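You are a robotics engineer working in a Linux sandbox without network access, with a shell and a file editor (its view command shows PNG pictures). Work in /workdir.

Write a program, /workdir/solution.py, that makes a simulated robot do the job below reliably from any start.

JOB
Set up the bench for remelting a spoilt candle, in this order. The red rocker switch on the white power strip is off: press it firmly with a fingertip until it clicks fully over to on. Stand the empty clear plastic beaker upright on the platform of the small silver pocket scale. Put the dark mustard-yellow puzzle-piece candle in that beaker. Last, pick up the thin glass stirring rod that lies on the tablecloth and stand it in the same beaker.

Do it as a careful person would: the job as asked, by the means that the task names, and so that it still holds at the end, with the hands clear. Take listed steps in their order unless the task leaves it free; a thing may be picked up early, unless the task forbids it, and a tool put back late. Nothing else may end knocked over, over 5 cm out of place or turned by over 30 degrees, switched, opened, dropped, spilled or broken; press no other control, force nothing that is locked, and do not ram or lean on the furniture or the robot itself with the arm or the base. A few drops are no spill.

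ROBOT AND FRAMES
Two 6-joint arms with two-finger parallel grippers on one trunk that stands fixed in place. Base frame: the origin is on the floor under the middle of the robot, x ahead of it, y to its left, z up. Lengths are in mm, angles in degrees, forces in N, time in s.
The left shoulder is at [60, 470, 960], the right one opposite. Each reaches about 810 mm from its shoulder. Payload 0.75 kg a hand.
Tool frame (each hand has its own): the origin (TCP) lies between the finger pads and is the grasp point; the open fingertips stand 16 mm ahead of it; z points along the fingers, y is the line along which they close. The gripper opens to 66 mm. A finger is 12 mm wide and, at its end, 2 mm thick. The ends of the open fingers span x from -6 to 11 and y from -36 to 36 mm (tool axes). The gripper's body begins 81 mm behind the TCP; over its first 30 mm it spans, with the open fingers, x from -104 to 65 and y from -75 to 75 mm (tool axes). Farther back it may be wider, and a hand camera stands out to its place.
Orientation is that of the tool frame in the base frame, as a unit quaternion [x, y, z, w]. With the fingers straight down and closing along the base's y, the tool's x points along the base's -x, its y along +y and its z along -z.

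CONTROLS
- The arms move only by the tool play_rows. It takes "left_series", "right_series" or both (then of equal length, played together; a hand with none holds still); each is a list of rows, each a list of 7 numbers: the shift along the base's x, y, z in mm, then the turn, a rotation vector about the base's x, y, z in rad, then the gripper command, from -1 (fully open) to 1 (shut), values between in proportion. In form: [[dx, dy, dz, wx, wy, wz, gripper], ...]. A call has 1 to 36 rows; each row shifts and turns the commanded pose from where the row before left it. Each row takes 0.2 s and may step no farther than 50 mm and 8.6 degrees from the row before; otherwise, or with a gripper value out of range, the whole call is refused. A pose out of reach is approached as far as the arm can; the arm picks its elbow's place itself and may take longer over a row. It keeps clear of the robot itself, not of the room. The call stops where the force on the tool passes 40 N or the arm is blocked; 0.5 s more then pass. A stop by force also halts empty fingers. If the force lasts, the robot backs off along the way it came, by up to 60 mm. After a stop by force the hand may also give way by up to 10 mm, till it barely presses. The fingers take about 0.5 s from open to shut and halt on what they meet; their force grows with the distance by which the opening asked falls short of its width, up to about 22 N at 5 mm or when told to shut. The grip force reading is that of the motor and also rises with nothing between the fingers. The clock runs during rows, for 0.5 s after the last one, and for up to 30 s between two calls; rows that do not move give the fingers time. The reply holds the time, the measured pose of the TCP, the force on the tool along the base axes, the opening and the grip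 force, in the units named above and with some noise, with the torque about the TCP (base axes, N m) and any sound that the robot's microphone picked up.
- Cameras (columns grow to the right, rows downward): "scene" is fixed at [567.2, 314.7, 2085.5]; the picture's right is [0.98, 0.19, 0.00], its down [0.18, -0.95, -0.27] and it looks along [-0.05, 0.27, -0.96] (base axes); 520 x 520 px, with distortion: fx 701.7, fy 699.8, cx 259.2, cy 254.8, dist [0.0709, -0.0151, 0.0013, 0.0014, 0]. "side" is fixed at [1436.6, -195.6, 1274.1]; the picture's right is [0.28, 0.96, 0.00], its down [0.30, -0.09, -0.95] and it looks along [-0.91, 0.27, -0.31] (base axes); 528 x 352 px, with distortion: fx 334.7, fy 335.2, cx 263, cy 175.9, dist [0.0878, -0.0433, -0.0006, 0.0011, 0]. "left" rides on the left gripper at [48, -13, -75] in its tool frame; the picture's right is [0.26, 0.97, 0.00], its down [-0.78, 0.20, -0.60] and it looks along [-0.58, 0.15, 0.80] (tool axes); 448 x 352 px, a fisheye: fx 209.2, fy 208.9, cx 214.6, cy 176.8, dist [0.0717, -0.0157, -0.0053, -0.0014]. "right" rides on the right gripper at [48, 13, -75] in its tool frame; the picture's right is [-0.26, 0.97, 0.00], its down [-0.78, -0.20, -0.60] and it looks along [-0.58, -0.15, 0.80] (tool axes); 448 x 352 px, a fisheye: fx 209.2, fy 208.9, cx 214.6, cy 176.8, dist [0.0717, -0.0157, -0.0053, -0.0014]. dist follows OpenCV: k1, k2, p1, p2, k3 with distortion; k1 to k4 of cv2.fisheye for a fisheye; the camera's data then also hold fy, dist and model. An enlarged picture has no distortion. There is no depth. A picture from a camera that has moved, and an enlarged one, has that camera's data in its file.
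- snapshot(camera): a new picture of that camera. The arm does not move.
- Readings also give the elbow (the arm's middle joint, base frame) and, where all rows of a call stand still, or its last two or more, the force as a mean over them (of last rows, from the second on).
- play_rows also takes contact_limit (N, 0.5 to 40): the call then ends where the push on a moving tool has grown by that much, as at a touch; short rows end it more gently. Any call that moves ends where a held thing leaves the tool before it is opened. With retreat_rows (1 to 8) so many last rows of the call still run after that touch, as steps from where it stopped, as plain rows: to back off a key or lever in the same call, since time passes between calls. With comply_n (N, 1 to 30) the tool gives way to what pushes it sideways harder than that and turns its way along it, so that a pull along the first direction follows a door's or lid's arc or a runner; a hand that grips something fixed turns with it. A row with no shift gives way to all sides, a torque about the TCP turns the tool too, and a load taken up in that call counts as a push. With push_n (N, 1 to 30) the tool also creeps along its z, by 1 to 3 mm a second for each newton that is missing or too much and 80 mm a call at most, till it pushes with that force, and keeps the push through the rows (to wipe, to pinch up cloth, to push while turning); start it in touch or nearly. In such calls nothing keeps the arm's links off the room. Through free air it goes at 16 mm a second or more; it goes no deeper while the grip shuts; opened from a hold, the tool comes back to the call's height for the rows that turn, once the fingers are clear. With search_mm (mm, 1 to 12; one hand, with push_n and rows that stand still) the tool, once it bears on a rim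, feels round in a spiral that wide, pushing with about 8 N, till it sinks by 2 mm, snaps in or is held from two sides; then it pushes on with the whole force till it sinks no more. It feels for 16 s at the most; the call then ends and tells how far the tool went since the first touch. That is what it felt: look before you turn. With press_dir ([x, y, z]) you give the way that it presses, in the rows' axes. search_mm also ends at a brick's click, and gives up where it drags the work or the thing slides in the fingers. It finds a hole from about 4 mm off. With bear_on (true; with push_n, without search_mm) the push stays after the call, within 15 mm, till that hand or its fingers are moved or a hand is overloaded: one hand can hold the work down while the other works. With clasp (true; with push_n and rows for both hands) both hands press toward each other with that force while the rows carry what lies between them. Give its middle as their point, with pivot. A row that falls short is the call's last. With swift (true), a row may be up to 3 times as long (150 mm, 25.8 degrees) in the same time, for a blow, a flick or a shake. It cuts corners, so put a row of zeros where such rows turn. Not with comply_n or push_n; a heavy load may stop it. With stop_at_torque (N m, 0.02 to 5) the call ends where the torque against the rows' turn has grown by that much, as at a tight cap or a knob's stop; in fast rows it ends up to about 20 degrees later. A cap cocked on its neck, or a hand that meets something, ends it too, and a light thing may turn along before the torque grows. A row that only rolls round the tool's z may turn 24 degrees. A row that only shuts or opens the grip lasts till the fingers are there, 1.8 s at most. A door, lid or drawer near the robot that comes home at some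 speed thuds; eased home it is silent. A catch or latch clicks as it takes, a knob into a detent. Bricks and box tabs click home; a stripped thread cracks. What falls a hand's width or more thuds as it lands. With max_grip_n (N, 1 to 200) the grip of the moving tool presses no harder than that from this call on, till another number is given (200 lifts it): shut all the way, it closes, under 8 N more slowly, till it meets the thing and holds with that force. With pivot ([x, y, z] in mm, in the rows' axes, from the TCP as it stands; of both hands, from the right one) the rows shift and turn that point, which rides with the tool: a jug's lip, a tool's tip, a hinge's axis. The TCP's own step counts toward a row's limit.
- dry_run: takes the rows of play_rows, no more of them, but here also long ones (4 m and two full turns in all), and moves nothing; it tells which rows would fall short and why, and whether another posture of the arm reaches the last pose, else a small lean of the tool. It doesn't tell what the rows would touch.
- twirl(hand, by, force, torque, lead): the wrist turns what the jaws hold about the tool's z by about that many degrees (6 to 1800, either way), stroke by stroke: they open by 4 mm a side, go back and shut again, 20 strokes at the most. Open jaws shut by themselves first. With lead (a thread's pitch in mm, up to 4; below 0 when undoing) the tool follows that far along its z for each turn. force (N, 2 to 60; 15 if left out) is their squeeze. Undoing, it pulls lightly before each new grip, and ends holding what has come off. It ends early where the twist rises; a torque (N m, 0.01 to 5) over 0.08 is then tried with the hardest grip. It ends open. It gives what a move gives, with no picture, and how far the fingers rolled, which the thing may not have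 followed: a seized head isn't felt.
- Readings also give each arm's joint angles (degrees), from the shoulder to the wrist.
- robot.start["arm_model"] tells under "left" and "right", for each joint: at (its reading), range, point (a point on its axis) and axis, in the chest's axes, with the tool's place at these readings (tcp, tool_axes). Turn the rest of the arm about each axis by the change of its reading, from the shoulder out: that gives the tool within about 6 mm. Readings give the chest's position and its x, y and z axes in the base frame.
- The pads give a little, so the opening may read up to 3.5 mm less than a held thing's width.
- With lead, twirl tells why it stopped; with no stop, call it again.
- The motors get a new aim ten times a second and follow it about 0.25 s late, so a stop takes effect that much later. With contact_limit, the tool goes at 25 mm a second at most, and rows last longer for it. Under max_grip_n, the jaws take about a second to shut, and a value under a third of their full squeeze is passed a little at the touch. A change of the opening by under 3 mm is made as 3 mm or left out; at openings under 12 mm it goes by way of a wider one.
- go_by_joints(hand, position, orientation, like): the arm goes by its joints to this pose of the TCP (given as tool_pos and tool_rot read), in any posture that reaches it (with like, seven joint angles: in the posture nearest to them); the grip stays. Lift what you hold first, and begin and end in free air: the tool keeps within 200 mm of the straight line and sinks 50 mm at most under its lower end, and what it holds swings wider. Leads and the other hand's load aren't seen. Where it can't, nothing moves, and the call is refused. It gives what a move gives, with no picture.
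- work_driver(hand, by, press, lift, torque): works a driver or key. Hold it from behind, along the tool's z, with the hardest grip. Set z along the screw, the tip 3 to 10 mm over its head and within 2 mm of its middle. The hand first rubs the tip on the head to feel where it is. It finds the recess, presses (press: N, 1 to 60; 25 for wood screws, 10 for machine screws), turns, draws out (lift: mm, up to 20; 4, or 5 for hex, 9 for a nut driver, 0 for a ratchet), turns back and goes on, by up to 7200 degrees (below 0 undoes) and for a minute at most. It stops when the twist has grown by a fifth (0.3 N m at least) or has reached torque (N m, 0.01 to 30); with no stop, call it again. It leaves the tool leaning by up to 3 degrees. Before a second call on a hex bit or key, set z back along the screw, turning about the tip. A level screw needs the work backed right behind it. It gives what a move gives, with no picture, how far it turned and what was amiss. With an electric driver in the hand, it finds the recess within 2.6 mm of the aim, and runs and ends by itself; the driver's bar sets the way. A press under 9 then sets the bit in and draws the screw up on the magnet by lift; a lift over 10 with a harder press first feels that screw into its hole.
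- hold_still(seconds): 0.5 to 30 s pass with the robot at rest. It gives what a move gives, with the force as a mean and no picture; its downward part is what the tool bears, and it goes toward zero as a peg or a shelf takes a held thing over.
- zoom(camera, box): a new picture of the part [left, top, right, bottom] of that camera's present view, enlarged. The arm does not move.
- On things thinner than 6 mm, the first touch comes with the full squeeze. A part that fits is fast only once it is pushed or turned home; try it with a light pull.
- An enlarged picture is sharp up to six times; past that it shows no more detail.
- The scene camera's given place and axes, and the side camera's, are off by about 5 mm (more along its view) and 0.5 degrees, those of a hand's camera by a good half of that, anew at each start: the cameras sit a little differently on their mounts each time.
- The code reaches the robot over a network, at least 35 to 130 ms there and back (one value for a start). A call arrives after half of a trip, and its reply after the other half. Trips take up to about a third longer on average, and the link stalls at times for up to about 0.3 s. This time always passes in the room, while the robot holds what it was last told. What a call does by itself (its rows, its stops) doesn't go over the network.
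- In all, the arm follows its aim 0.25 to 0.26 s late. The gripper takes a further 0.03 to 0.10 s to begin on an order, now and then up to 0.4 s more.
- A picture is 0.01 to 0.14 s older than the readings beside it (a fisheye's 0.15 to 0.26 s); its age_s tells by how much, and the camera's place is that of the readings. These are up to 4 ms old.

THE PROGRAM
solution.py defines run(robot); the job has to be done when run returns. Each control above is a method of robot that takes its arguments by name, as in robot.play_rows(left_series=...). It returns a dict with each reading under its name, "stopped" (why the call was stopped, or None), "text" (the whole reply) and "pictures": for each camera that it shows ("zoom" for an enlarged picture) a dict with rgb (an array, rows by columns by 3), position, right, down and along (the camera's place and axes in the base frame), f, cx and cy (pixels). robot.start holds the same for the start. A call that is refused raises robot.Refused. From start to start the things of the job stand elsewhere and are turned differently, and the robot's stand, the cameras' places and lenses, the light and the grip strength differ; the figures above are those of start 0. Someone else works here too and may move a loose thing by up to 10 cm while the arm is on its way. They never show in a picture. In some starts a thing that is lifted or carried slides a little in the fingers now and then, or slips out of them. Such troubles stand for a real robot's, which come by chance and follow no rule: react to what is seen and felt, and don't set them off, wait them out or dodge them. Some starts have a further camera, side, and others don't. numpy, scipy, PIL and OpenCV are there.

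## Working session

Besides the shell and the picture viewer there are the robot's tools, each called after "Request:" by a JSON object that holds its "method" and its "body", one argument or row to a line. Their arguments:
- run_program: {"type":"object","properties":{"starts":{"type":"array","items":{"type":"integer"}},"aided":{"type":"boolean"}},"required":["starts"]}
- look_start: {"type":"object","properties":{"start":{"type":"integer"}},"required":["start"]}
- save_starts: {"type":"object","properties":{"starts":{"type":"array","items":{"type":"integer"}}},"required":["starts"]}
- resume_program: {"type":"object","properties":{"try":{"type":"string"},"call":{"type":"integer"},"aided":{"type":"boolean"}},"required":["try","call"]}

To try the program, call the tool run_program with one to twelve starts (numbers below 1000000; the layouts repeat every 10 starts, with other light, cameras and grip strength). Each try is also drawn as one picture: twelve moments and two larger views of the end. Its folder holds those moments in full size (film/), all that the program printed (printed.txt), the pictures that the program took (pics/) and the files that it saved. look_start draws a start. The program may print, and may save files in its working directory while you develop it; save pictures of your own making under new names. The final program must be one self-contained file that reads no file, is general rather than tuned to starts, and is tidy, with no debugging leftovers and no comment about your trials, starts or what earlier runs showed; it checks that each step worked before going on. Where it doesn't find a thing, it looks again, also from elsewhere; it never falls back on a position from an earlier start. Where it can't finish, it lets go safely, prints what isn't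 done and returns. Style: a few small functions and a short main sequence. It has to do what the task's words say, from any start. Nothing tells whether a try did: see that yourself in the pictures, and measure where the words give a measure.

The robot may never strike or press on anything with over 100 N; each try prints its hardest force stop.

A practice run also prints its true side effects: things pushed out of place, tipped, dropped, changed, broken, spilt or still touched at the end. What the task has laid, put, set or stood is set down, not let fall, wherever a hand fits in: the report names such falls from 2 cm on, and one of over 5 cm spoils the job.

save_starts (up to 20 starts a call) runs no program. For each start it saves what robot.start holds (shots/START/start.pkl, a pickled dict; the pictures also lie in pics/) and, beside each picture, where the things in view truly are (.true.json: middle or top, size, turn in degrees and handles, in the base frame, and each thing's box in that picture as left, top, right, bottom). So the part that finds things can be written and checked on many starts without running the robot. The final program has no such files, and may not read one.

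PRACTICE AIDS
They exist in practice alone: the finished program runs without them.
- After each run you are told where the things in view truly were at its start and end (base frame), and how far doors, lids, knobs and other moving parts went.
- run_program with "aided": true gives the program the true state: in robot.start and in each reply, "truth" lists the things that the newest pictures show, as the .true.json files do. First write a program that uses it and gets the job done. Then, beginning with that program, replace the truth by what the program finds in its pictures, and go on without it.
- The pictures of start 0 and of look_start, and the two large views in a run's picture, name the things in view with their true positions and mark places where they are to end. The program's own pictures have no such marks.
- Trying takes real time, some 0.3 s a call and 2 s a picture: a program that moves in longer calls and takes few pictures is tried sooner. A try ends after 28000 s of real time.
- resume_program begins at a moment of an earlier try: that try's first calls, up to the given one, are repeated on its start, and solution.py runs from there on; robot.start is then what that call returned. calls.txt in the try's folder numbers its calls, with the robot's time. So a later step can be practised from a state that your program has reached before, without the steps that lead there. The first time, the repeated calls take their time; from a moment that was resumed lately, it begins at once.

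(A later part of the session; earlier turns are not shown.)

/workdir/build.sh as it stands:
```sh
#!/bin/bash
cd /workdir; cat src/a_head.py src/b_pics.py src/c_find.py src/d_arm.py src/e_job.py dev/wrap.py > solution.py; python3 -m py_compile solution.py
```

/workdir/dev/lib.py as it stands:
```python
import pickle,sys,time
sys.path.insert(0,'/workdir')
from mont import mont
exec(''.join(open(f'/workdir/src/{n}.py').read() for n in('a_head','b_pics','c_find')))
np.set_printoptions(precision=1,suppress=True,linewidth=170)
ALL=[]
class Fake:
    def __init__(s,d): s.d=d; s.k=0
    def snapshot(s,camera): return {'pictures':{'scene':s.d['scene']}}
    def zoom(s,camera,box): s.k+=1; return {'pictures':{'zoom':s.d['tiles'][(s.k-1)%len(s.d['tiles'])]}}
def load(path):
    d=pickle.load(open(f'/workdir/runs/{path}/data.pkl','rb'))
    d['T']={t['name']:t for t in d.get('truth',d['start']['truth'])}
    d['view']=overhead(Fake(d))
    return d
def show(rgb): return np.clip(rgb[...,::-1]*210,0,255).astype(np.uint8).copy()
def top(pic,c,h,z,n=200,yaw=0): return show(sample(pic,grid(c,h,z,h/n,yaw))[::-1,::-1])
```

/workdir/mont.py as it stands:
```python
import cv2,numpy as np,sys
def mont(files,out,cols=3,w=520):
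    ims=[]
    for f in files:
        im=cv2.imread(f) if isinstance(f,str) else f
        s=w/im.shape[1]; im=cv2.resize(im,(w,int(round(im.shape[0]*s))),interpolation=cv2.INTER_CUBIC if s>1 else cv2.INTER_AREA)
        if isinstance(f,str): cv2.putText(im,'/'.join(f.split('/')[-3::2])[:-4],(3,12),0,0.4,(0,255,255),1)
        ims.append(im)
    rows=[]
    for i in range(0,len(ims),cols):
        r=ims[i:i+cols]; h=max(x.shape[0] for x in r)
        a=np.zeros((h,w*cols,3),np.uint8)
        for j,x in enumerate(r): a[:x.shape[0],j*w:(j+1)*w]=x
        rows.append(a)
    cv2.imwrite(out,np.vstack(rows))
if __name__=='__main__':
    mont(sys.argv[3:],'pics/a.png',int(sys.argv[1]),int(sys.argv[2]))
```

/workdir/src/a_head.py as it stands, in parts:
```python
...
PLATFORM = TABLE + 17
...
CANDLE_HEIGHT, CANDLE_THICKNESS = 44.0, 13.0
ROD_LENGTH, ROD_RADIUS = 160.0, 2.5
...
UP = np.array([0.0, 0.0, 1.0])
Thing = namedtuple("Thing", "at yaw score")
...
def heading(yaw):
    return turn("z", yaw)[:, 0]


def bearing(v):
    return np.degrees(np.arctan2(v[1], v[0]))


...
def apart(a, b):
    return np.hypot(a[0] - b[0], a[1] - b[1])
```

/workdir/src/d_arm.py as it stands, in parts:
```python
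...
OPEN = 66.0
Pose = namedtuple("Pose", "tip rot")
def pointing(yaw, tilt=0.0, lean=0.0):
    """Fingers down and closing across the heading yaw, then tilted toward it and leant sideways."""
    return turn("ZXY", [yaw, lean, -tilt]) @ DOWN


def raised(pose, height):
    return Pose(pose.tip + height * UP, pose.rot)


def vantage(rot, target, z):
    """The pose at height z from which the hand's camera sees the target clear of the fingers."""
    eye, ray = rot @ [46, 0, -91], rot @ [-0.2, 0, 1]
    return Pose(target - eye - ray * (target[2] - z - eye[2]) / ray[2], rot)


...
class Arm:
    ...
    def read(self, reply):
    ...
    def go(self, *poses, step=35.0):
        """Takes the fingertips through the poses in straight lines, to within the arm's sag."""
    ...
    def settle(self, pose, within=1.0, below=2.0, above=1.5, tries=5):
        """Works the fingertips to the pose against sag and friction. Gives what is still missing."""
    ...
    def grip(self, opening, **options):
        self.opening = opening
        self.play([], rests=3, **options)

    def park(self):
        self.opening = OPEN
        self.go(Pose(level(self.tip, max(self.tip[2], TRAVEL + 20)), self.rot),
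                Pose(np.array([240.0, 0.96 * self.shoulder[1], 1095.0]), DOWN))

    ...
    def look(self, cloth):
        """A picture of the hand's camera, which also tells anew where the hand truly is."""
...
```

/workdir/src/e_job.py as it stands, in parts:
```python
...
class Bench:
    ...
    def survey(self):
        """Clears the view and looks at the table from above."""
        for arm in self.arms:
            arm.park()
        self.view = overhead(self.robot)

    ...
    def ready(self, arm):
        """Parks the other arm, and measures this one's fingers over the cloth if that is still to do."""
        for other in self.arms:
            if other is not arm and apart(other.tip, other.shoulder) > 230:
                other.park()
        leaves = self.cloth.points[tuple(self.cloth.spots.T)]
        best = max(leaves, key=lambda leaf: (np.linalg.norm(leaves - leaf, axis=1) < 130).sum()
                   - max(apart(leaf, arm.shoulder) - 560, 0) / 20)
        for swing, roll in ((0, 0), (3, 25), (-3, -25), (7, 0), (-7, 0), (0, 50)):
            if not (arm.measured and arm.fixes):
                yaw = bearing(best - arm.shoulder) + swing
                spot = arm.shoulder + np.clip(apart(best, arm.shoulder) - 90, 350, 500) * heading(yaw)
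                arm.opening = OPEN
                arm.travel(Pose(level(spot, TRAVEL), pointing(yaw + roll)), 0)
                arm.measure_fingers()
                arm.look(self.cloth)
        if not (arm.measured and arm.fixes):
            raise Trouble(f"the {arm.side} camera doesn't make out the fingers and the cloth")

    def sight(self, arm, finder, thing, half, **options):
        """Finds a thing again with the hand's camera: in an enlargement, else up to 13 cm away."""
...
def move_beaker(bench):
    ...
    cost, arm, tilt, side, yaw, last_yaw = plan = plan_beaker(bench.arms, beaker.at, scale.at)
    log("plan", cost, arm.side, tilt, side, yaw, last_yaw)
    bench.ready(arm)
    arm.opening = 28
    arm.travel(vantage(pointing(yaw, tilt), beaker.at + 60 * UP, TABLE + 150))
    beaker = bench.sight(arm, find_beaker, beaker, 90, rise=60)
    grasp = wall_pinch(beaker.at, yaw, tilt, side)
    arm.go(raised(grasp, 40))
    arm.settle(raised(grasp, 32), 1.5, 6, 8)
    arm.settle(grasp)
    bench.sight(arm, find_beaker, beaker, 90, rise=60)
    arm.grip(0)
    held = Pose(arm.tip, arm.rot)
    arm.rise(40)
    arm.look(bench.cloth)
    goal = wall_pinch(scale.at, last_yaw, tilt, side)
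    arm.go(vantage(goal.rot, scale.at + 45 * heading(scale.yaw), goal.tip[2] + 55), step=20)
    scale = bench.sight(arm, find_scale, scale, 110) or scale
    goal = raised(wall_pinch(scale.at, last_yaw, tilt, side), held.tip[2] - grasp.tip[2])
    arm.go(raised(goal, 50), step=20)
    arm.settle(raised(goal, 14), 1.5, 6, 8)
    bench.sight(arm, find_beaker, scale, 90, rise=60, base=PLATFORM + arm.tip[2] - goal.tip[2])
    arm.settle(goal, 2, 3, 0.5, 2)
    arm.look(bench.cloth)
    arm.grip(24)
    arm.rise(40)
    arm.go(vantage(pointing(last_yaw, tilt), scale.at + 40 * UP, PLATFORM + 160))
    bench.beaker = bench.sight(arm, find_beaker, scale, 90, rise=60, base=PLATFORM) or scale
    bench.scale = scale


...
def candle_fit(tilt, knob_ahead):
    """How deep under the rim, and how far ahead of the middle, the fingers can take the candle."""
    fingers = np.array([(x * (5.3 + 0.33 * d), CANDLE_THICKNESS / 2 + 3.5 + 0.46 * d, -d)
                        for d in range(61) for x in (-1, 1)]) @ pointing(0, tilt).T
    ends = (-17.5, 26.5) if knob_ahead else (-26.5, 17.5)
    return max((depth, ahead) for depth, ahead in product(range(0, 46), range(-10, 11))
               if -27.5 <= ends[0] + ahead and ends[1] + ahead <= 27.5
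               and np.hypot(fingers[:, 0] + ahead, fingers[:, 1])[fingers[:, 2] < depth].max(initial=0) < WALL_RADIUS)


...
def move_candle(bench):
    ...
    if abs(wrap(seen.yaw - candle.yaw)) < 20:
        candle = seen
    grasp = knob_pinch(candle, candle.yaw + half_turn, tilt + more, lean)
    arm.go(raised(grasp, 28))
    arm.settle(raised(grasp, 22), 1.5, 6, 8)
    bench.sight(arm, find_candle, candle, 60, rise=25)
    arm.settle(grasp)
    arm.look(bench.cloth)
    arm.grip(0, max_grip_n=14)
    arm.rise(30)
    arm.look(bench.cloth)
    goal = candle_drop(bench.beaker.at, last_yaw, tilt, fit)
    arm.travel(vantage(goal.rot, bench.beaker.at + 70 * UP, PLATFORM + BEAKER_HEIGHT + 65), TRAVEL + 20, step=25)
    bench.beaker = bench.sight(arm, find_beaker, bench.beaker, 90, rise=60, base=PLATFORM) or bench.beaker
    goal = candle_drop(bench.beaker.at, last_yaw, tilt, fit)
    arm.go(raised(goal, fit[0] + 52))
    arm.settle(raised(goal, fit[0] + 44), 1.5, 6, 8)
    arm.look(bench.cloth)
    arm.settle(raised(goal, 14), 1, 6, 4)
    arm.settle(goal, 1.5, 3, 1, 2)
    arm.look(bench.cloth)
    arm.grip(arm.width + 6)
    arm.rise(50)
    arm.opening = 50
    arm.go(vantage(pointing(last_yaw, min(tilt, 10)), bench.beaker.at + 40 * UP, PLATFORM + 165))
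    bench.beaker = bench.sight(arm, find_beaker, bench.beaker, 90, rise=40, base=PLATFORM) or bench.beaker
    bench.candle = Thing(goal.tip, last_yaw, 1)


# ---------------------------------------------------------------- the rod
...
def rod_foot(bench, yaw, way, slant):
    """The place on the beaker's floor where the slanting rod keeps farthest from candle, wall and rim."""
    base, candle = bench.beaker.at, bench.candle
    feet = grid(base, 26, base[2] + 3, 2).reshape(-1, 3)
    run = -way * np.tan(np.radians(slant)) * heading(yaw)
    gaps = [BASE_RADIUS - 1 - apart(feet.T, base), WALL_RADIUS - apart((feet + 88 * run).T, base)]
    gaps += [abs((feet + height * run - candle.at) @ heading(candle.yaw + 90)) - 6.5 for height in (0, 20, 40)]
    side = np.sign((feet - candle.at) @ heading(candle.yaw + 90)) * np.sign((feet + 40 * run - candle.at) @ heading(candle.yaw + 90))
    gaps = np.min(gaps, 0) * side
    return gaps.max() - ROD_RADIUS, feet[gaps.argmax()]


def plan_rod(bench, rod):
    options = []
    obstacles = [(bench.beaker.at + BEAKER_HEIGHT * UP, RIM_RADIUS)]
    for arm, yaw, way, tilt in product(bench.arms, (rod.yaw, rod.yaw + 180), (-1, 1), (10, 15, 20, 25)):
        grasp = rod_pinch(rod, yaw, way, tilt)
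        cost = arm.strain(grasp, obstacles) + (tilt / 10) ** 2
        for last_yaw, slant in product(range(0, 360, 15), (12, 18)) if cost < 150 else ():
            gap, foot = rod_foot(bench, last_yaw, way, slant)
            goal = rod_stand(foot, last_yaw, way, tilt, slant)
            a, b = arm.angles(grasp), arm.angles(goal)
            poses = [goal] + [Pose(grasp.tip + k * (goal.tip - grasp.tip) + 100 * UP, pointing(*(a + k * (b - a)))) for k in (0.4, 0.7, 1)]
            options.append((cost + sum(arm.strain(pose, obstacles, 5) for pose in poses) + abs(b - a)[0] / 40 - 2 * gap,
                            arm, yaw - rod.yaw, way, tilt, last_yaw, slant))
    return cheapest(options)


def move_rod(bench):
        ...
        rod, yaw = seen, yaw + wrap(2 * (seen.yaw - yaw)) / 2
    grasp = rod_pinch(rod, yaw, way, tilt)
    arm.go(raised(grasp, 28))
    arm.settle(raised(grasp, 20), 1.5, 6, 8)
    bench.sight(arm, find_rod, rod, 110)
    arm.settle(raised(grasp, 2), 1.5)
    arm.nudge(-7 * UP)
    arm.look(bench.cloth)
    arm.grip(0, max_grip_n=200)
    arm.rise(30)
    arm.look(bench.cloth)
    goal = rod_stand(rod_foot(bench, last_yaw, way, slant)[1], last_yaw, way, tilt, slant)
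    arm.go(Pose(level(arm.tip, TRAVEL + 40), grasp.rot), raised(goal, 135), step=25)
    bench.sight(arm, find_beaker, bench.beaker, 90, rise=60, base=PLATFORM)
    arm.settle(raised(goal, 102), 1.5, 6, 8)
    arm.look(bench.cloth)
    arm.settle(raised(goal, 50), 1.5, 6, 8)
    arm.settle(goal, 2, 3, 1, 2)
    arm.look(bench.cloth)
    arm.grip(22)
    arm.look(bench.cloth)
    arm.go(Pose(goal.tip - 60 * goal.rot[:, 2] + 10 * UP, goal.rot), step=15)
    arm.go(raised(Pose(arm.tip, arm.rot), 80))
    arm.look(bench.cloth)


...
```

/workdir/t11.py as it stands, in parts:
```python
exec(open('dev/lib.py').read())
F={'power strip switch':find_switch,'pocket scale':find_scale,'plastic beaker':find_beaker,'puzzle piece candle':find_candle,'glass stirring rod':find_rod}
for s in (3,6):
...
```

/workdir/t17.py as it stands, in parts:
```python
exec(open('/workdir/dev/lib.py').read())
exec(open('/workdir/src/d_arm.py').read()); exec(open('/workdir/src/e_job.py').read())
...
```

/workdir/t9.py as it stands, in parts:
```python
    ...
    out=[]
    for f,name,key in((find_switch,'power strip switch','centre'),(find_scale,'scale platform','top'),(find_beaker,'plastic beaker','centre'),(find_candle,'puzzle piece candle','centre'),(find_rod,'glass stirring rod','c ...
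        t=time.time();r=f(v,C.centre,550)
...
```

View /workdir/pics/a.png

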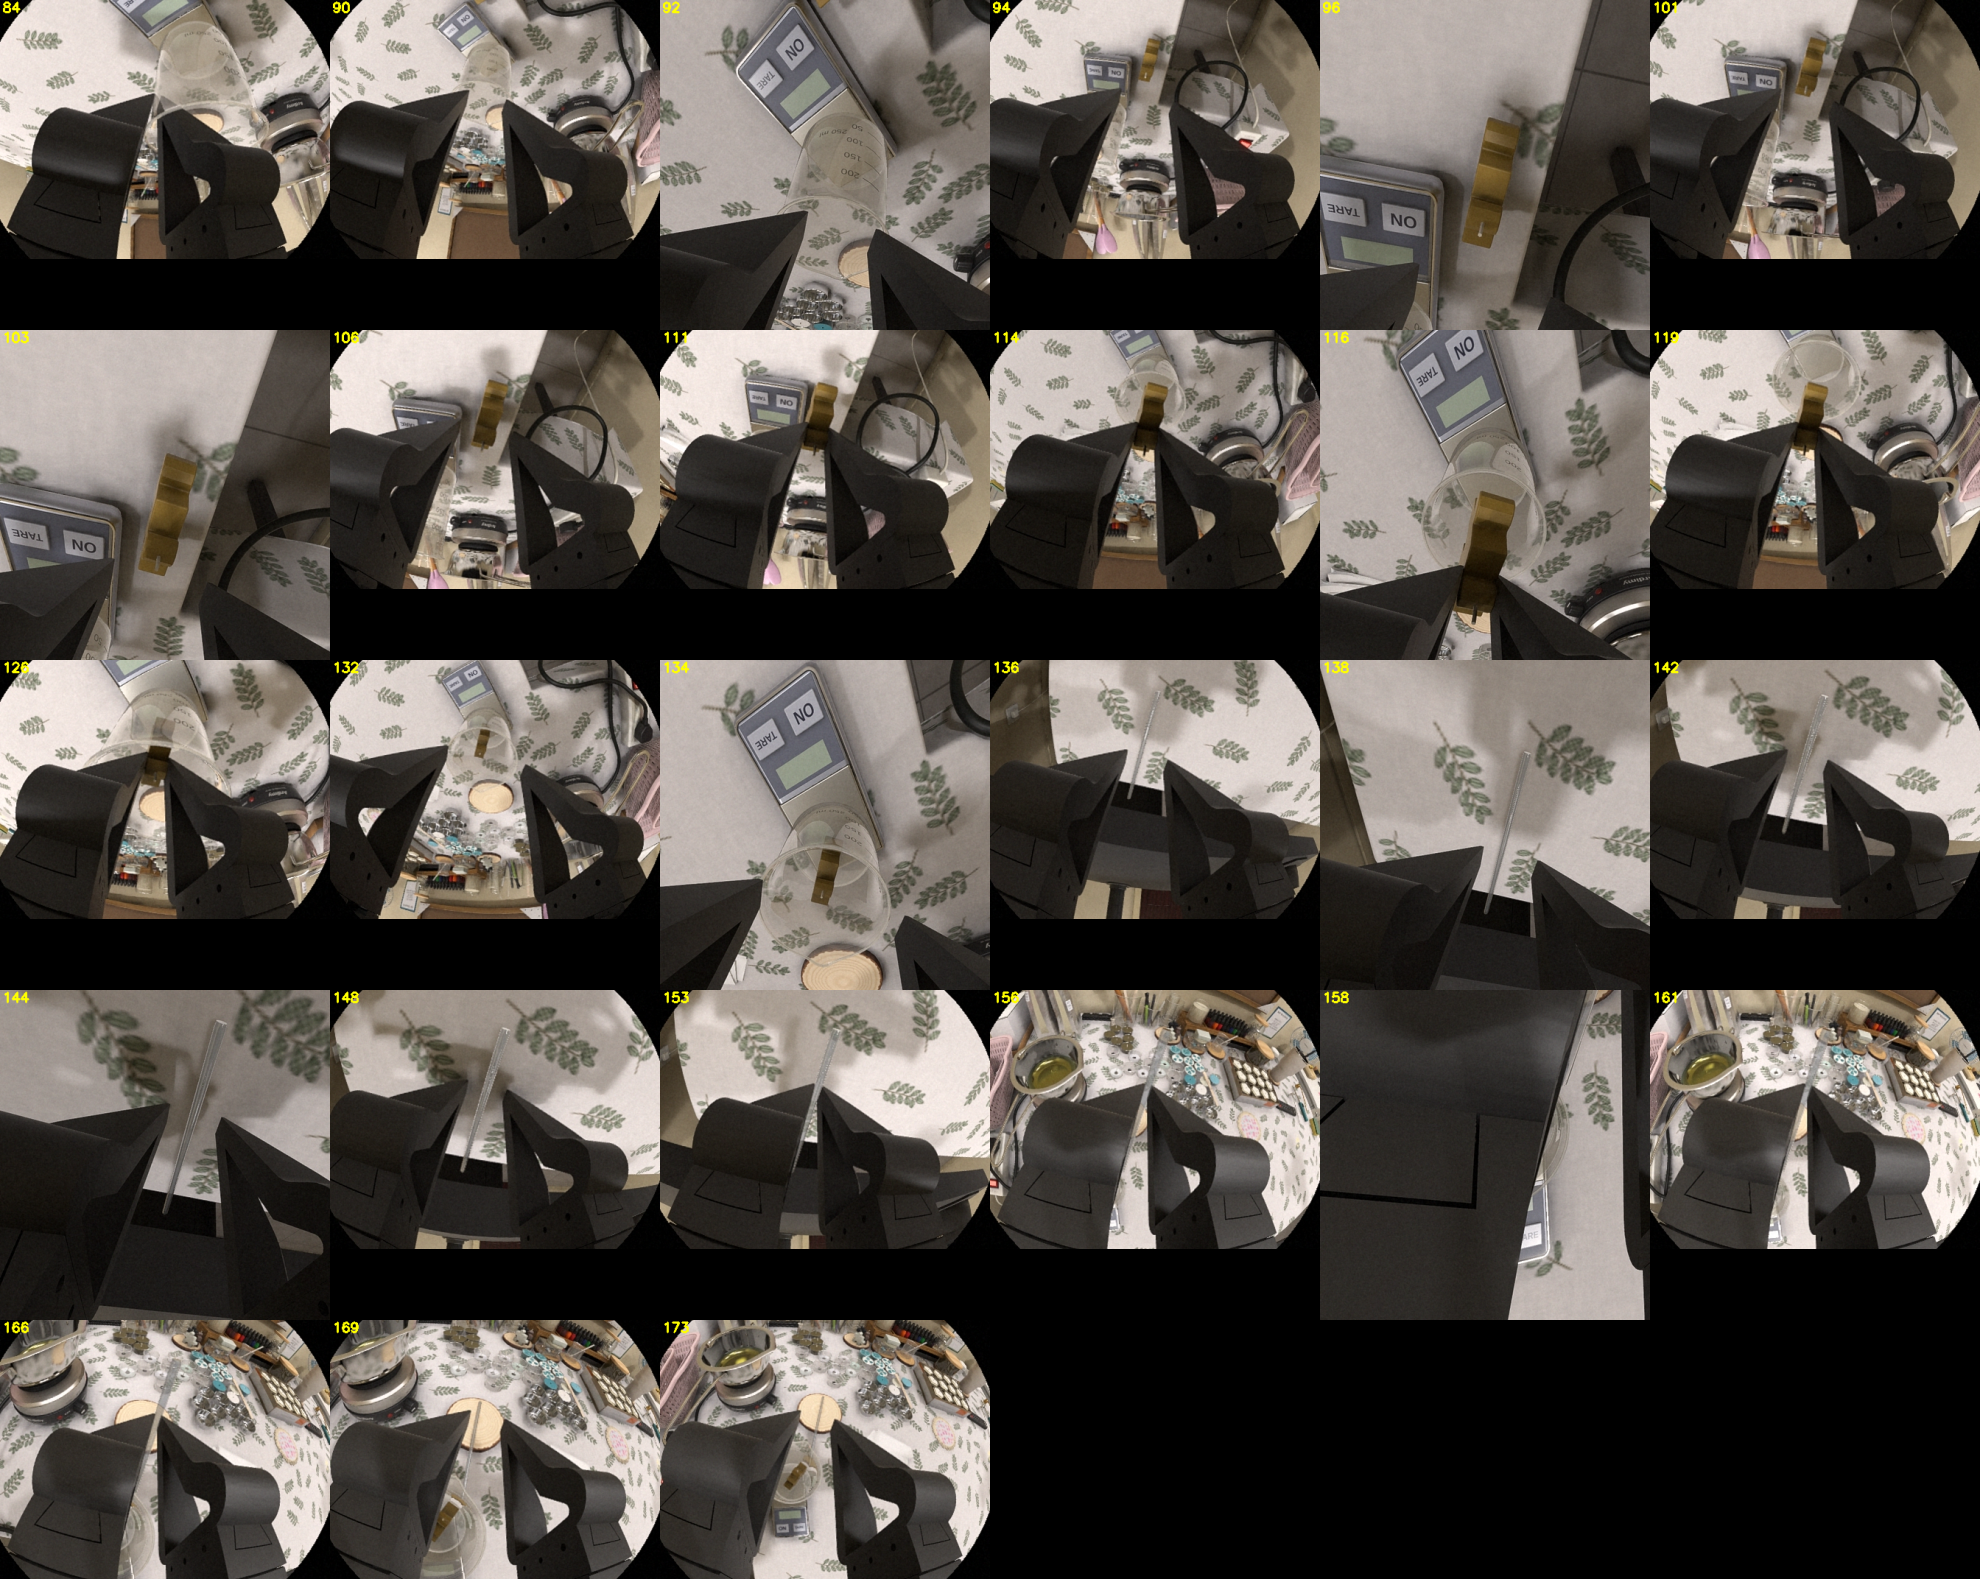

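```bash
cd /workdir && cat > dev/rec.py <<'E'
exec(open('/workdir/dev/lib.py').read())
import glob
def rec(run): return pickle.load(open(glob.glob(f'/workdir/runs/{run}/rec.pkl')[0],'rb'))
def pics(R,a=0,b=9999,scene=False):
    out=[]
    for i,(n,k,r) in enumerate(R['rec']):
        if a<=i+1<=b and n in('snapshot','zoom') and (scene or k['camera']!='scene'):
            im=list(r['pictures'].values())[0]['rgb'][...,::-1].copy(); cv2.putText(im,str(i+1),(3,16),0,0.6,(0,255,255),2); out.append(im)
    return out
NAMES={'b':'plastic beaker','c':'puzzle piece candle','r':'glass stirring rod','s':'pocket scale','w':'power strip switch'}
def truth(R,keys,a=0,b=9999):
    last={}
    for i,(n,k,r) in enumerate(R['rec']):
        if a<=i+1<=b and isinstance(r,dict):
            for t in r.get('truth',[]):
                for key in keys:
                    if t['name']==NAMES[key]:
                        s=f"{key} {[int(x) for x in t['centre']]} yaw {t.get('yaw')} tilt {t.get('tilt')} z {t.get('foot_top_z')}"
                        if last.get(key)!=s: print(i+1,s)
                        last[key]=s
if __name__=='__main__':
    R=rec(sys.argv[1]); a,b=int(sys.argv[2]),int(sys.argv[3])
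    if int(sys.argv[4]): mont(pics(R,a,b),'/workdir/pics/a.png',int(sys.argv[4]),int(sys.argv[5]))
    if len(sys.argv)>6: truth(R,sys.argv[6],a,b)
E
sed -n '/found scale/,$p' runs/014_start1/log.txt | grep -v "look" | cut -c1-150 | sed -n '1,9p;/found candle/,/found rod/p;/found rod/,+1p'; python3 dev/rec.py 014_start1 40 200 0 330 bcr
```

```text
found scale Thing(at=array([513.7,  23.2, 777. ]), yaw=181, score=0.9210100173950195)
found beaker Thing(at=array([ 408.7, -101.8,  760. ]), yaw=0, score=0.5495858)
plan 17.76 left 35 -1 -88.62 -54.56
  #52 t=51 l n=20 tip [409.2 -45.3 916.7] lag [0.6 3.6 4.4] ang [-87.3  34.8  -3.7] F [ 3.5 -3.8  7. ] w 28.1 
sight find_beaker Thing(at=array([ 407.7, -100.8,  760. ]), yaw=0, score=0.54974097) was [ 408.7 -101.8  760. ] sure True
  #56 t=53 l n=3 tip [ 370.6 -109.8  875.2] lag [-2.4  6.1 -1.1] ang [-89.8  35.2   5.3] F [-13.1  20.7   1.2] w 28.1 
  #57 t=54 l n=1 tip [ 374.9 -114.7  866.7] lag [-1.7  6.  -1.5] ang [-88.5  35.3   6.9] F [-10.7  16.4   2.1] w 28.1 
  #58 t=55 l n=3 tip [ 377.1 -117.5  840.8] lag [0.5 2.8 4.5] ang [-88.3  35.6   7.5] F [ 3.  -3.6  6.2] w 28.1 
  #59 t=56 l n=1 tip [ 374.4 -114.4  831.4] lag [0.2 3.  1.2] ang [-88.2  35.3   7.4] F [ 3.5 -6.7  4.6] w 28.1 
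found candle Thing(at=array([ 320.5, -109.7,  760. ]), yaw=58, score=0.97256935)
plan 45.55 left 180 30 5 8 -44.5 (21, 10)
  #91 t=86 l n=16 tip [335.4 -68.4 865. ] lag [1.1 1.  6.2] ang [-121.7   34.4    5.5] F [ 3.3 -3.8  6.1] w 33.8 
sight find_candle Thing(at=array([ 322. , -109.6,  760. ]), yaw=62, score=0.8525262) was [ 320.5 -109.7  760. ] sure True
  #95 t=88 l n=2 tip [ 318.8 -105.9  823.9] lag [-1.8  5.  -0.3] ang [-118.9   35.1    6.5] F [-12.8  20.3   4.4] w 33.8 
  #96 t=89 l n=1 tip [ 320.9 -111.9  824. ] lag [-1.9  4.5 -0.5] ang [-117.9   35.1    7.5] F [-12.3  20.2   2.9] w 33.8 
sight find_candle Thing(at=array([ 321.8, -110.1,  760. ]), yaw=62, score=0.8218845) was [ 322.  -109.6  760. ] sure True
  #100 t=91 l n=3 tip [ 323.2 -112.9  800. ] lag [-0.   2.7  3.7] ang [-117.6   35.2    8.3] F [ 2.7 -3.   5. ] w 33.8 
  #101 t=92 l n=1 tip [ 321.9 -111.9  795.9] lag [0.7 2.2 3.7] ang [-117.6   35.1    8.3] F [ 3.9 -4.3  4.9] w 33.8 
  #104 t=95 l n=0 tip [ 320.8 -112.3  795.4] lag [-0.4  1.8  3.2] ang [-117.7   35.1    8.4] F [ 1.7 -2.   5.2] w 12.5 
  #105 t=96 l n=4 tip [ 321.1 -116.4  811.1] lag [ -4.1   6.6 -26.9] ang [-117.5   36.4    9.4] F [ 11.2 -16.3  -7.6] w 12.5 
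  #106 t=97 l n=2 tip [ 322.2 -119.2  827.1] lag [ -4.4   6.7 -28.6] ang [-117.4   37.2   10.3] F [ 5.2 -9.  -7.6] w 12.5 
  #109 t=104 l n=25 tip [481.3  54.  933.1] lag [-1.5 -0.5 -5.1] ang [-46.6  31.   -1.2] F [ 9.9 -9.3  4. ] w 12.5 
sight find_beaker None was [512.6  25.2 777. ] sure True
  #113 t=105 l n=2 tip [515.6  22.4 918.3] lag [-3.   3.4 -0.4] ang [-45.3  29.8  -0.9] F [-20.   19.   -4.2] w 12.5 
  #114 t=106 l n=1 tip [520.7  17.7 917.9] lag [-1.9  2.7 -0.6] ang [-45.2  29.9  -0.9] F [-19.6  21.2  -4. ] w 12.5 
  #117 t=109 l n=5 tip [521.4  17.4 865.4] lag [-0.3  1.9  4. ] ang [-45.   30.2  -0.7] F [ 4.4 -3.2  6.3] w 12.5 
  #118 t=110 l n=1 tip [519.7  18.4 859.3] lag [-0.4  2.2  2.4] ang [-45.   30.1  -0.6] F [ 5.1 -4.6  5.3] w 12.5 
  #119 t=111 l n=2 tip [519.9  18.  848.8] lag [-0.3  2.   4.2] ang [-45.   30.3  -0.5] F [ 4.4 -3.9  5.9] w 12.5 
  #120 t=112 l n=1 tip [519.9  17.9 846.9] lag [-0.1  1.7  4.2] ang [-45.   30.3  -0.6] F [ 3.8 -3.7  5.6] w 12.5 
  #123 t=114 l n=0 tip [520.3  17.3 847.2] lag [-0.6  1.7  3.6] ang [-45.   30.2  -0.8] F [ 0.5 -1.2  5.2] w 18.6 
  #124 t=116 l n=6 tip [523.6  13.1 882.4] lag [ -3.4   3.3 -27.7] ang [-45.   33.5  -0.8] F [ 4.1 -4.9 -8. ] w 18.6 
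  #125 t=117 l n=2 tip [524.5  12.2 897.9] lag [ -3.3   3.2 -30.3] ang [-45.   34.4  -0.7] F [-0.8  1.3 -8.9] w 18.6 
  #126 t=118 l n=4 tip [481.1  54.2 935.8] lag [-0.6  1.  -0.1] ang [-44.6   9.9   0.2] F [-23.3  23.3  -7.5] w 50.5 
sight find_beaker None was [512.6  25.2 777. ] sure True
found rod Thing(at=array([284.7, -17.8, 762.5]), yaw=1.0, score=0.9109986424446106)
found rod Thing(at=array([284.7, -17.8, 762.5]), yaw=1.0, score=0.9109986424446106)
plan -17.09 right 0.0 -1 10 75 18 (18.86739092163738, array([486.6,  49.2, 780. ]))
40 b [398, -105, 805] yaw -34.0 tilt 0 z [760.0, 851.0]
40 c [312, -108, 782] yaw 60.0 tilt 0 z [760.0, 804.0]
40 r [275, -20, 762] yaw -90.0 tilt 90 z [760.0, 765.0]
56 b [366, -151, 805] yaw -34.0 tilt 0 z [760.0, 851.0]
57 b [355, -168, 805] yaw -35.0 tilt 0 z [760.0, 851.0]
104 c [316, -110, 783] yaw 61.0 tilt 9 z [760.0, 806.0]
105 c [316, -114, 799] yaw 61.0 tilt 10 z [776.0, 823.0]
106 c [317, -117, 815] yaw 61.0 tilt 11 z [791.0, 839.0]
109 c [471, 58, 919] yaw 132.0 tilt 4 z [896.0, 943.0]
110 c [471, 58, 919] yaw 132.0 tilt 4 z [895.0, 943.0]
113 c [503, 24, 907] yaw 134.0 tilt 5 z [882.0, 931.0]
114 c [507, 19, 906] yaw 134.0 tilt 5 z [882.0, 931.0]
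117 c [509, 19, 854] yaw 134.0 tilt 5 z [830.0, 878.0]
118 c [507, 20, 848] yaw 134.0 tilt 5 z [824.0, 872.0]
119 c [507, 19, 837] yaw 134.0 tilt 5 z [813.0, 861.0]
120 c [507, 19, 836] yaw 134.0 tilt 5 z [811.0, 860.0]
121 c [507, 19, 835] yaw 134.0 tilt 5 z [811.0, 860.0]
123 c [504, 22, 799] yaw 133.0 tilt 0 z [777.0, 821.0]
155 r [276, -21, 762] yaw -89.0 tilt 90 z [760.0, 765.0]
156 r [277, -14, 777] yaw -89.0 tilt 91 z [774.0, 781.0]
157 r [280, -9, 793] yaw -89.0 tilt 92 z [788.0, 798.0]
160 r [458, 77, 987] yaw -27.0 tilt 156 z [913.0, 1061.0]
161 r [469, 87, 988] yaw -22.0 tilt 161 z [912.0, 1064.0]
162 r [469, 87, 988] yaw -22.0 tilt 161 z [912.0, 1065.0]
165 r [479, 77, 968] yaw -20.0 tilt 163 z [891.0, 1046.0]
166 r [482, 75, 968] yaw -21.0 tilt 163 z [891.0, 1045.0]
167 r [482, 74, 968] yaw -21.0 tilt 163 z [891.0, 1045.0]
169 r [478, 76, 914] yaw -20.0 tilt 163 z [837.0, 992.0]
170 r [482, 74, 913] yaw -21.0 tilt 163 z [836.0, 990.0]
171 r [480, 75, 865] yaw -21.0 tilt 163 z [788.0, 942.0]
172 r [479, 74, 858] yaw -21.0 tilt 163 z [781.0, 935.0]
175 r [492, 140, 770] yaw -28.0 tilt 96 z [759.0, 782.0]
```

```bash
cd /workdir
python3 - <<'E'
import re
s=open('src/e_job.py').read()
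s=s.replace("if -27.5 <= ends[0] + ahead and ends[1] + ahead <= 27.5","if -23.5 <= ends[0] + ahead and ends[1] + ahead <= 23.5")
old=s[s.index("    gaps += [abs((feet + height"):s.index("def plan_rod")]
new='''    across = np.array([(feet + height * run - candle.at) @ heading(candle.yaw + 90) for height in (0, 40)])
    gaps = np.min(gaps + [np.maximum(across.min(0), -across.max(0)) - CANDLE_THICKNESS / 2], 0)
    return gaps.max() - ROD_RADIUS, feet[gaps.argmax()]


'''
s=s.replace(old,new)
s=s.replace("arm.grip(0, max_grip_n=14)","arm.grip(0)").replace("arm.grip(0, max_grip_n=200)","arm.grip(0)")
s=s.replace("""    arm.go(vantage(pointing(last_yaw, tilt), scale.at + 40 * UP, PLATFORM + 160))
    bench.beaker = bench.sight(arm, find_beaker, scale, 90, rise=60, base=PLATFORM) or scale
""","""    arm.opening = OPEN
    arm.go(vantage(pointing(last_yaw, 20), scale.at + 80 * UP, PLATFORM + 160))
    bench.beaker = bench.sight(arm, find_beaker, scale, 90, rise=60, base=PLATFORM) or scale
    bench.survey()
""")
s=s.replace("""    arm.opening = 50
    arm.go(vantage(pointing(last_yaw, min(tilt, 10)), bench.beaker.at + 40 * UP, PLATFORM + 165))
""","""    arm.opening = OPEN
    arm.go(vantage(pointing(last_yaw, 20), bench.beaker.at + 80 * UP, PLATFORM + 160))
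""")
s=s.replace("    bench.candle = Thing(goal.tip, last_yaw, 1)\n","    bench.candle = Thing(goal.tip, last_yaw, 1)\n    bench.survey()\n")
s=s.replace("""    arm.go(raised(Pose(arm.tip, arm.rot), 80))
    arm.look(bench.cloth)
""","""    arm.look(bench.cloth)
    arm.go(raised(Pose(arm.tip, arm.rot), 80))
    arm.opening = OPEN
    arm.park()
    arm = bench.arms[0]
    arm.go(vantage(pointing(bearing(bench.beaker.at - arm.shoulder), 30), bench.beaker.at + 90 * UP, PLATFORM + 200))
    bench.sight(arm, find_beaker, bench.beaker, 120, rise=90, base=PLATFORM)
""")
s=s.replace("""    arm.settle(raised(grasp, 32), 1.5, 6, 8)
    arm.settle(grasp)
""","""    arm.settle(raised(grasp, 32), 1.5, 6, 8)
    seen = bench.sight(arm, find_beaker, beaker, 90, rise=60)
    if seen is None or apart(seen.at, beaker.at) > 8:
        bench.survey()
        return move_beaker(bench)
    arm.settle(grasp)
""")
s=s.replace("goal.tip[2] + 55), step=20)","goal.tip[2] + 65), step=20)")
open('src/e_job.py','w').write(s)
E
./build.sh
```

```text
(no output)
```

Request:
{"method": "run_program", "body": {
  "starts": [0,1,5,6,8],
  "aided": true
}}

```text
start 0: the program ran to its end; ended at 200 s after 189 calls; force stops 0; side effects: none; picture: runs/015_start0/film.png
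truly, at the start (base frame, mm): power strip switch middle [464.0, 836.0, 790.0], turned to -12.0 degrees (shut -12.0, open 12.0); plastic beaker middle [734.0, 498.0, 805.0], turned -144.0 degrees; scale platform top [625.0, 653.0, 777.0], turned -45.0 degrees; puzzle piece candle middle [616.0, 418.0, 782.0], turned 100.0 degrees; glass stirring rod middle [491.0, 463.0, 762.0], turned -45.0 degrees; wax beaker top [734.0, 498.0, 764.0], turned -144.0 degrees
truly, at the end (base frame, mm): power strip switch middle [464.0, 836.0, 790.0], turned to 12.0 degrees (shut -12.0, open 12.0); plastic beaker middle [629.0, 658.0, 822.0], turned -101.0 degrees; scale platform top [625.0, 653.0, 777.0], turned -45.0 degrees; puzzle piece candle middle [629.0, 660.0, 803.0], turned -163.0 degrees; glass stirring rod middle [491.0, 463.0, 762.0], turned -45.0 degrees; wax beaker top [629.0, 658.0, 781.0], turned -101.0 degrees
truly, parts that move: power strip switch turns from -12 (shut) to 12 (open) degrees: -12 at the start, -12 to 12 on the way, 12 at the end; scale power key slides from 0 (shut) to 2 (open) mm: -0 at the start, -0 to -0 on the way, -0 at the end; tare key slides from 0 (shut) to 2 (open) mm: -0 at the start, -0 to -0 on the way, -0 at the end; heat dial turns from 0 (shut) to 180 (open) degrees: 0 at the start, 0 to 0 on the way, 0 at the end

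start 1: the program ran to its end; ended at 214 s after 193 calls; force stops 0; side effects: none; picture: runs/015_start1/film.png
truly, at the start (base frame, mm): power strip switch middle [519.0, 263.0, 790.0], turned to -12.0 degrees (shut -12.0, open 12.0); plastic beaker middle [398.0, -105.0, 805.0], turned -34.0 degrees; scale platform top [504.0, 20.0, 777.0], turned -90.0 degrees; puzzle piece candle middle [312.0, -108.0, 782.0], turned 60.0 degrees; glass stirring rod middle [275.0, -20.0, 762.0], turned -90.0 degrees; wax beaker top [398.0, -105.0, 764.0], turned -34.0 degrees; tare key middle [440.0, 6.0, 775.0], slid to -0.0 (shut 0.0, open 2.0); scale power key middle [440.0, 34.0, 775.0], slid to -0.0 (shut 0.0, open 2.0); pocket scale middle [480.0, 20.0, 768.0], turned -90.0 degrees; paper tissue middle [573.0, -187.0, 762.0], its own corners [[595.0, -142.0, 760.0], [591.0, -141.0, 761.0], [590.0, -141.0, 761.0], [594.0, -143.0, 762.0]], 29% lying open; paper tissue middle [574.0, -202.0, 765.0], its own corners [[588.0, -154.0, 762.0], [584.0, -153.0, 762.0], [584.0, -154.0, 763.0], [588.0, -155.0, 764.0]], 28% lying open; paper tissue middle [581.0, -213.0, 767.0], its own corners [[585.0, -164.0, 766.0], [581.0, -164.0, 766.0], [581.0, -164.0, 767.0], [585.0, -164.0, 767.0]], 29% lying open; hot plate cord middle [538.0, 207.0, 749.0]; power strip middle [563.0, 263.0, 774.0], turned -90.0 degrees; hot plate plug middle [600.0, 263.0, 790.0], turned -90.0 degrees; wood slice coaster middle [664.0, -51.0, 765.0], turned -50.0 degrees
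truly, at the end (base frame, mm): power strip switch middle [519.0, 263.0, 790.0], turned to 12.0 degrees (shut -12.0, open 12.0); plastic beaker middle [503.0, 8.0, 822.0], turned -10.0 degrees; scale platform top [504.0, 20.0, 777.0], turned -90.0 degrees; puzzle piece candle middle [502.0, 12.0, 803.0], turned 144.0 degrees; glass stirring rod middle [498.0, 26.0, 849.0], turned 24.0 degrees; wax beaker top [503.0, 8.0, 781.0], turned -10.0 degrees
truly, parts that move: power strip switch turns from -12 (shut) to 12 (open) degrees: -12 at the start, -12 to 12 on the way, 12 at the end; tare key slides from 0 (shut) to 2 (open) mm: -0 at the start, -0 to -0 on the way, -0 at the end; scale power key slides from 0 (shut) to 2 (open) mm: -0 at the start, -0 to -0 on the way, -0 at the end; heat dial turns from 0 (shut) to 180 (open) degrees: 0 at the start, 0 to 0 on the way, 0 at the end

start 5: the program ran to its end; ended at 214 s after 201 calls; force stops 0; side effects: none; picture: runs/015_start5/film.png
truly, at the start (base frame, mm): power strip switch middle [569.0, 413.0, 790.0], turned to -12.0 degrees (shut -12.0, open 12.0); plastic beaker middle [509.0, -64.0, 805.0], turned -18.0 degrees; scale platform top [554.0, 170.0, 777.0], turned -90.0 degrees; puzzle piece candle middle [330.0, 39.0, 782.0], turned 142.0 degrees; glass stirring rod middle [325.0, 130.0, 762.0], turned -90.0 degrees; wax beaker top [509.0, -64.0, 764.0], turned -18.0 degrees; tare key middle [490.0, 156.0, 775.0], slid to -0.0 (shut 0.0, open 2.0); scale power key middle [490.0, 184.0, 775.0], slid to -0.0 (shut 0.0, open 2.0); pocket scale middle [530.0, 170.0, 768.0], turned -90.0 degrees; paper tissue middle [624.0, -52.0, 765.0], its own corners [[638.0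, -4.0, 762.0], [634.0, -3.0, 762.0], [634.0, -4.0, 763.0], [638.0, -5.0, 764.0]], 28% lying open; paper tissue middle [623.0, -37.0, 762.0], its own corners [[645.0, 8.0, 760.0], [641.0, 9.0, 761.0], [640.0, 9.0, 761.0], [644.0, 7.0, 762.0]], 29% lying open; paper tissue middle [631.0, -63.0, 767.0], its own corners [[635.0, -14.0, 766.0], [631.0, -14.0, 766.0], [631.0, -14.0, 767.0], [635.0, -14.0, 767.0]], 29% lying open
truly, at the end (base frame, mm): power strip switch middle [570.0, 413.0, 790.0], turned to 12.0 degrees (shut -12.0, open 12.0); plastic beaker middle [559.0, 165.0, 822.0], turned 0.0 degrees; scale platform top [554.0, 170.0, 777.0], turned -90.0 degrees; puzzle piece candle middle [558.0, 163.0, 804.0], turned 148.0 degrees; glass stirring rod middle [570.0, 152.0, 849.0], turned -174.0 degrees; wax beaker top [559.0, 165.0, 781.0], turned 0.0 degrees
truly, parts that move: power strip switch turns from -12 (shut) to 12 (open) degrees: -12 at the start, -12 to 12 on the way, 12 at the end; tare key slides from 0 (shut) to 2 (open) mm: -0 at the start, -0 to -0 on the way, -0 at the end; scale power key slides from 0 (shut) to 2 (open) mm: -0 at the start, -0 to -0 on the way, -0 at the end; heat dial turns from 0 (shut) to 180 (open) degrees: 0 at the start, 0 to 0 on the way, 0 at the end

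start 6: the program ran to its end; ended at 196 s after 184 calls; force stops 0; side effects: none; picture: runs/015_start6/film.png
truly, at the start (base frame, mm): power strip switch middle [569.0, 413.0, 790.0], turned to -12.0 degrees (shut -12.0, open 12.0); plastic beaker middle [429.0, 30.0, 805.0], turned -148.0 degrees; scale platform top [554.0, 170.0, 777.0], turned -90.0 degrees; puzzle piece candle middle [407.0, -51.0, 782.0], turned -165.0 degrees; glass stirring rod middle [325.0, 130.0, 762.0], turned -90.0 degrees; wax beaker top [429.0, 30.0, 764.0], turned -148.0 degrees; scale power key middle [490.0, 184.0, 775.0], slid to -0.0 (shut 0.0, open 2.0); tare key middle [490.0, 156.0, 775.0], slid to -0.0 (shut 0.0, open 2.0); pocket scale middle [530.0, 170.0, 768.0], turned -90.0 degrees; hot plate cord middle [588.0, 357.0, 749.0]; power strip middle [613.0, 413.0, 774.0], turned -90.0 degrees; hot plate plug middle [650.0, 413.0, 790.0], turned -90.0 degrees; paper tissue middle [623.0, -37.0, 762.0], its own corners [[645.0, 8.0, 760.0], [641.0, 9.0, 761.0], [640.0, 9.0, 761.0], [644.0, 7.0, 762.0]], 29% lying open; paper tissue middle [624.0, -52.0, 765.0], its own corners [[638.0, -4.0, 762.0], [634.0, -4.0, 762.0], [634.0, -4.0, 763.0], [638.0, -5.0, 764.0]], 28% lying open; paper tissue middle [631.0, -64.0, 767.0], its own corners [[635.0, -14.0, 766.0], [631.0, -14.0, 766.0], [631.0, -14.0, 767.0], [635.0, -15.0, 767.0]], 29% lying open
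truly, at the end (base frame, mm): power strip switch middle [569.0, 412.0, 790.0], turned to 12.0 degrees (shut -12.0, open 12.0); plastic beaker middle [558.0, 167.0, 822.0], turned -142.0 degrees; scale platform top [554.0, 170.0, 777.0], turned -90.0 degrees; puzzle piece candle middle [553.0, 168.0, 803.0], turned 151.0 degrees; glass stirring rod middle [565.0, 149.0, 849.0], turned -128.0 degrees; wax beaker top [558.0, 167.0, 781.0], turned -142.0 degrees
truly, parts that move: power strip switch turns from -12 (shut) to 12 (open) degrees: -12 at the start, -12 to 12 on the way, 12 at the end; scale power key slides from 0 (shut) to 2 (open) mm: -0 at the start, -0 to -0 on the way, -0 at the end; tare key slides from 0 (shut) to 2 (open) mm: -0 at the start, -0 to -0 on the way, -0 at the end; heat dial turns from 0 (shut) to 180 (open) degrees: 0 at the start, 0 to 0 on the way, 0 at the end

start 8: the program ran to its end; ended at 185 s after 186 calls; force stops 0; side effects: none; picture: runs/015_start8/film.png
truly, at the start (base frame, mm): power strip switch middle [519.0, 313.0, 790.0], turned to -12.0 degrees (shut -12.0, open 12.0); plastic beaker middle [447.0, -80.0, 805.0], turned -80.0 degrees; scale platform top [504.0, 70.0, 777.0], turned -90.0 degrees; puzzle piece candle middle [364.0, -68.0, 782.0], turned -173.0 degrees; glass stirring rod middle [275.0, 30.0, 762.0], turned -90.0 degrees; wax beaker top [447.0, -80.0, 764.0], turned -80.0 degrees; tare key middle [440.0, 56.0, 775.0], slid to -0.0 (shut 0.0, open 2.0); scale power key middle [440.0, 84.0, 775.0], slid to -0.0 (shut 0.0, open 2.0); pocket scale middle [480.0, 70.0, 768.0], turned -90.0 degrees; paper tissue middle [574.0, -152.0, 765.0], its own corners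 [[588.0, -104.0, 762.0], [584.0, -104.0, 762.0], [584.0, -104.0, 763.0], [588.0, -105.0, 764.0]], 28% lying open; paper tissue middle [573.0, -137.0, 762.0], its own corners [[595.0, -92.0, 760.0], [591.0, -91.0, 761.0], [590.0, -91.0, 761.0], [594.0, -93.0, 762.0]], 29% lying open; paper tissue middle [581.0, -164.0, 767.0], its own corners [[585.0, -114.0, 766.0], [581.0, -114.0, 766.0], [581.0, -114.0, 767.0], [585.0, -115.0, 767.0]], 29% lying open; hot plate cord middle [538.0, 257.0, 749.0]; power strip middle [563.0, 313.0, 774.0], turned -90.0 degrees; wicked tealight tin middle [675.0, -118.0, 770.0], turned 126.0 degrees; hot plate plug middle [600.0, 313.0, 790.0], turned -90.0 degrees
truly, at the end (base frame, mm): power strip switch middle [519.0, 312.0, 790.0], turned to 12.0 degrees (shut -12.0, open 12.0); plastic beaker middle [512.0, 66.0, 822.0], turned -99.0 degrees; scale platform top [504.0, 70.0, 777.0], turned -90.0 degrees; puzzle piece candle middle [511.0, 68.0, 804.0], turned 139.0 degrees; glass stirring rod middle [528.0, 54.0, 850.0], turned -127.0 degrees; wax beaker top [512.0, 66.0, 781.0], turned -99.0 degrees
truly, parts that move: power strip switch turns from -12 (shut) to 12 (open) degrees: -12 at the start, -12 to 12 on the way, 12 at the end; tare key slides from 0 (shut) to 2 (open) mm: -0 at the start, -0 to -0 on the way, -0 at the end; scale power key slides from 0 (shut) to 2 (open) mm: -0 at the start, -0 to -0 on the way, -0 at the end; heat dial turns from 0 (shut) to 180 (open) degrees: 0 at the start, 0 to 0 on the way, 0 at the end
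```

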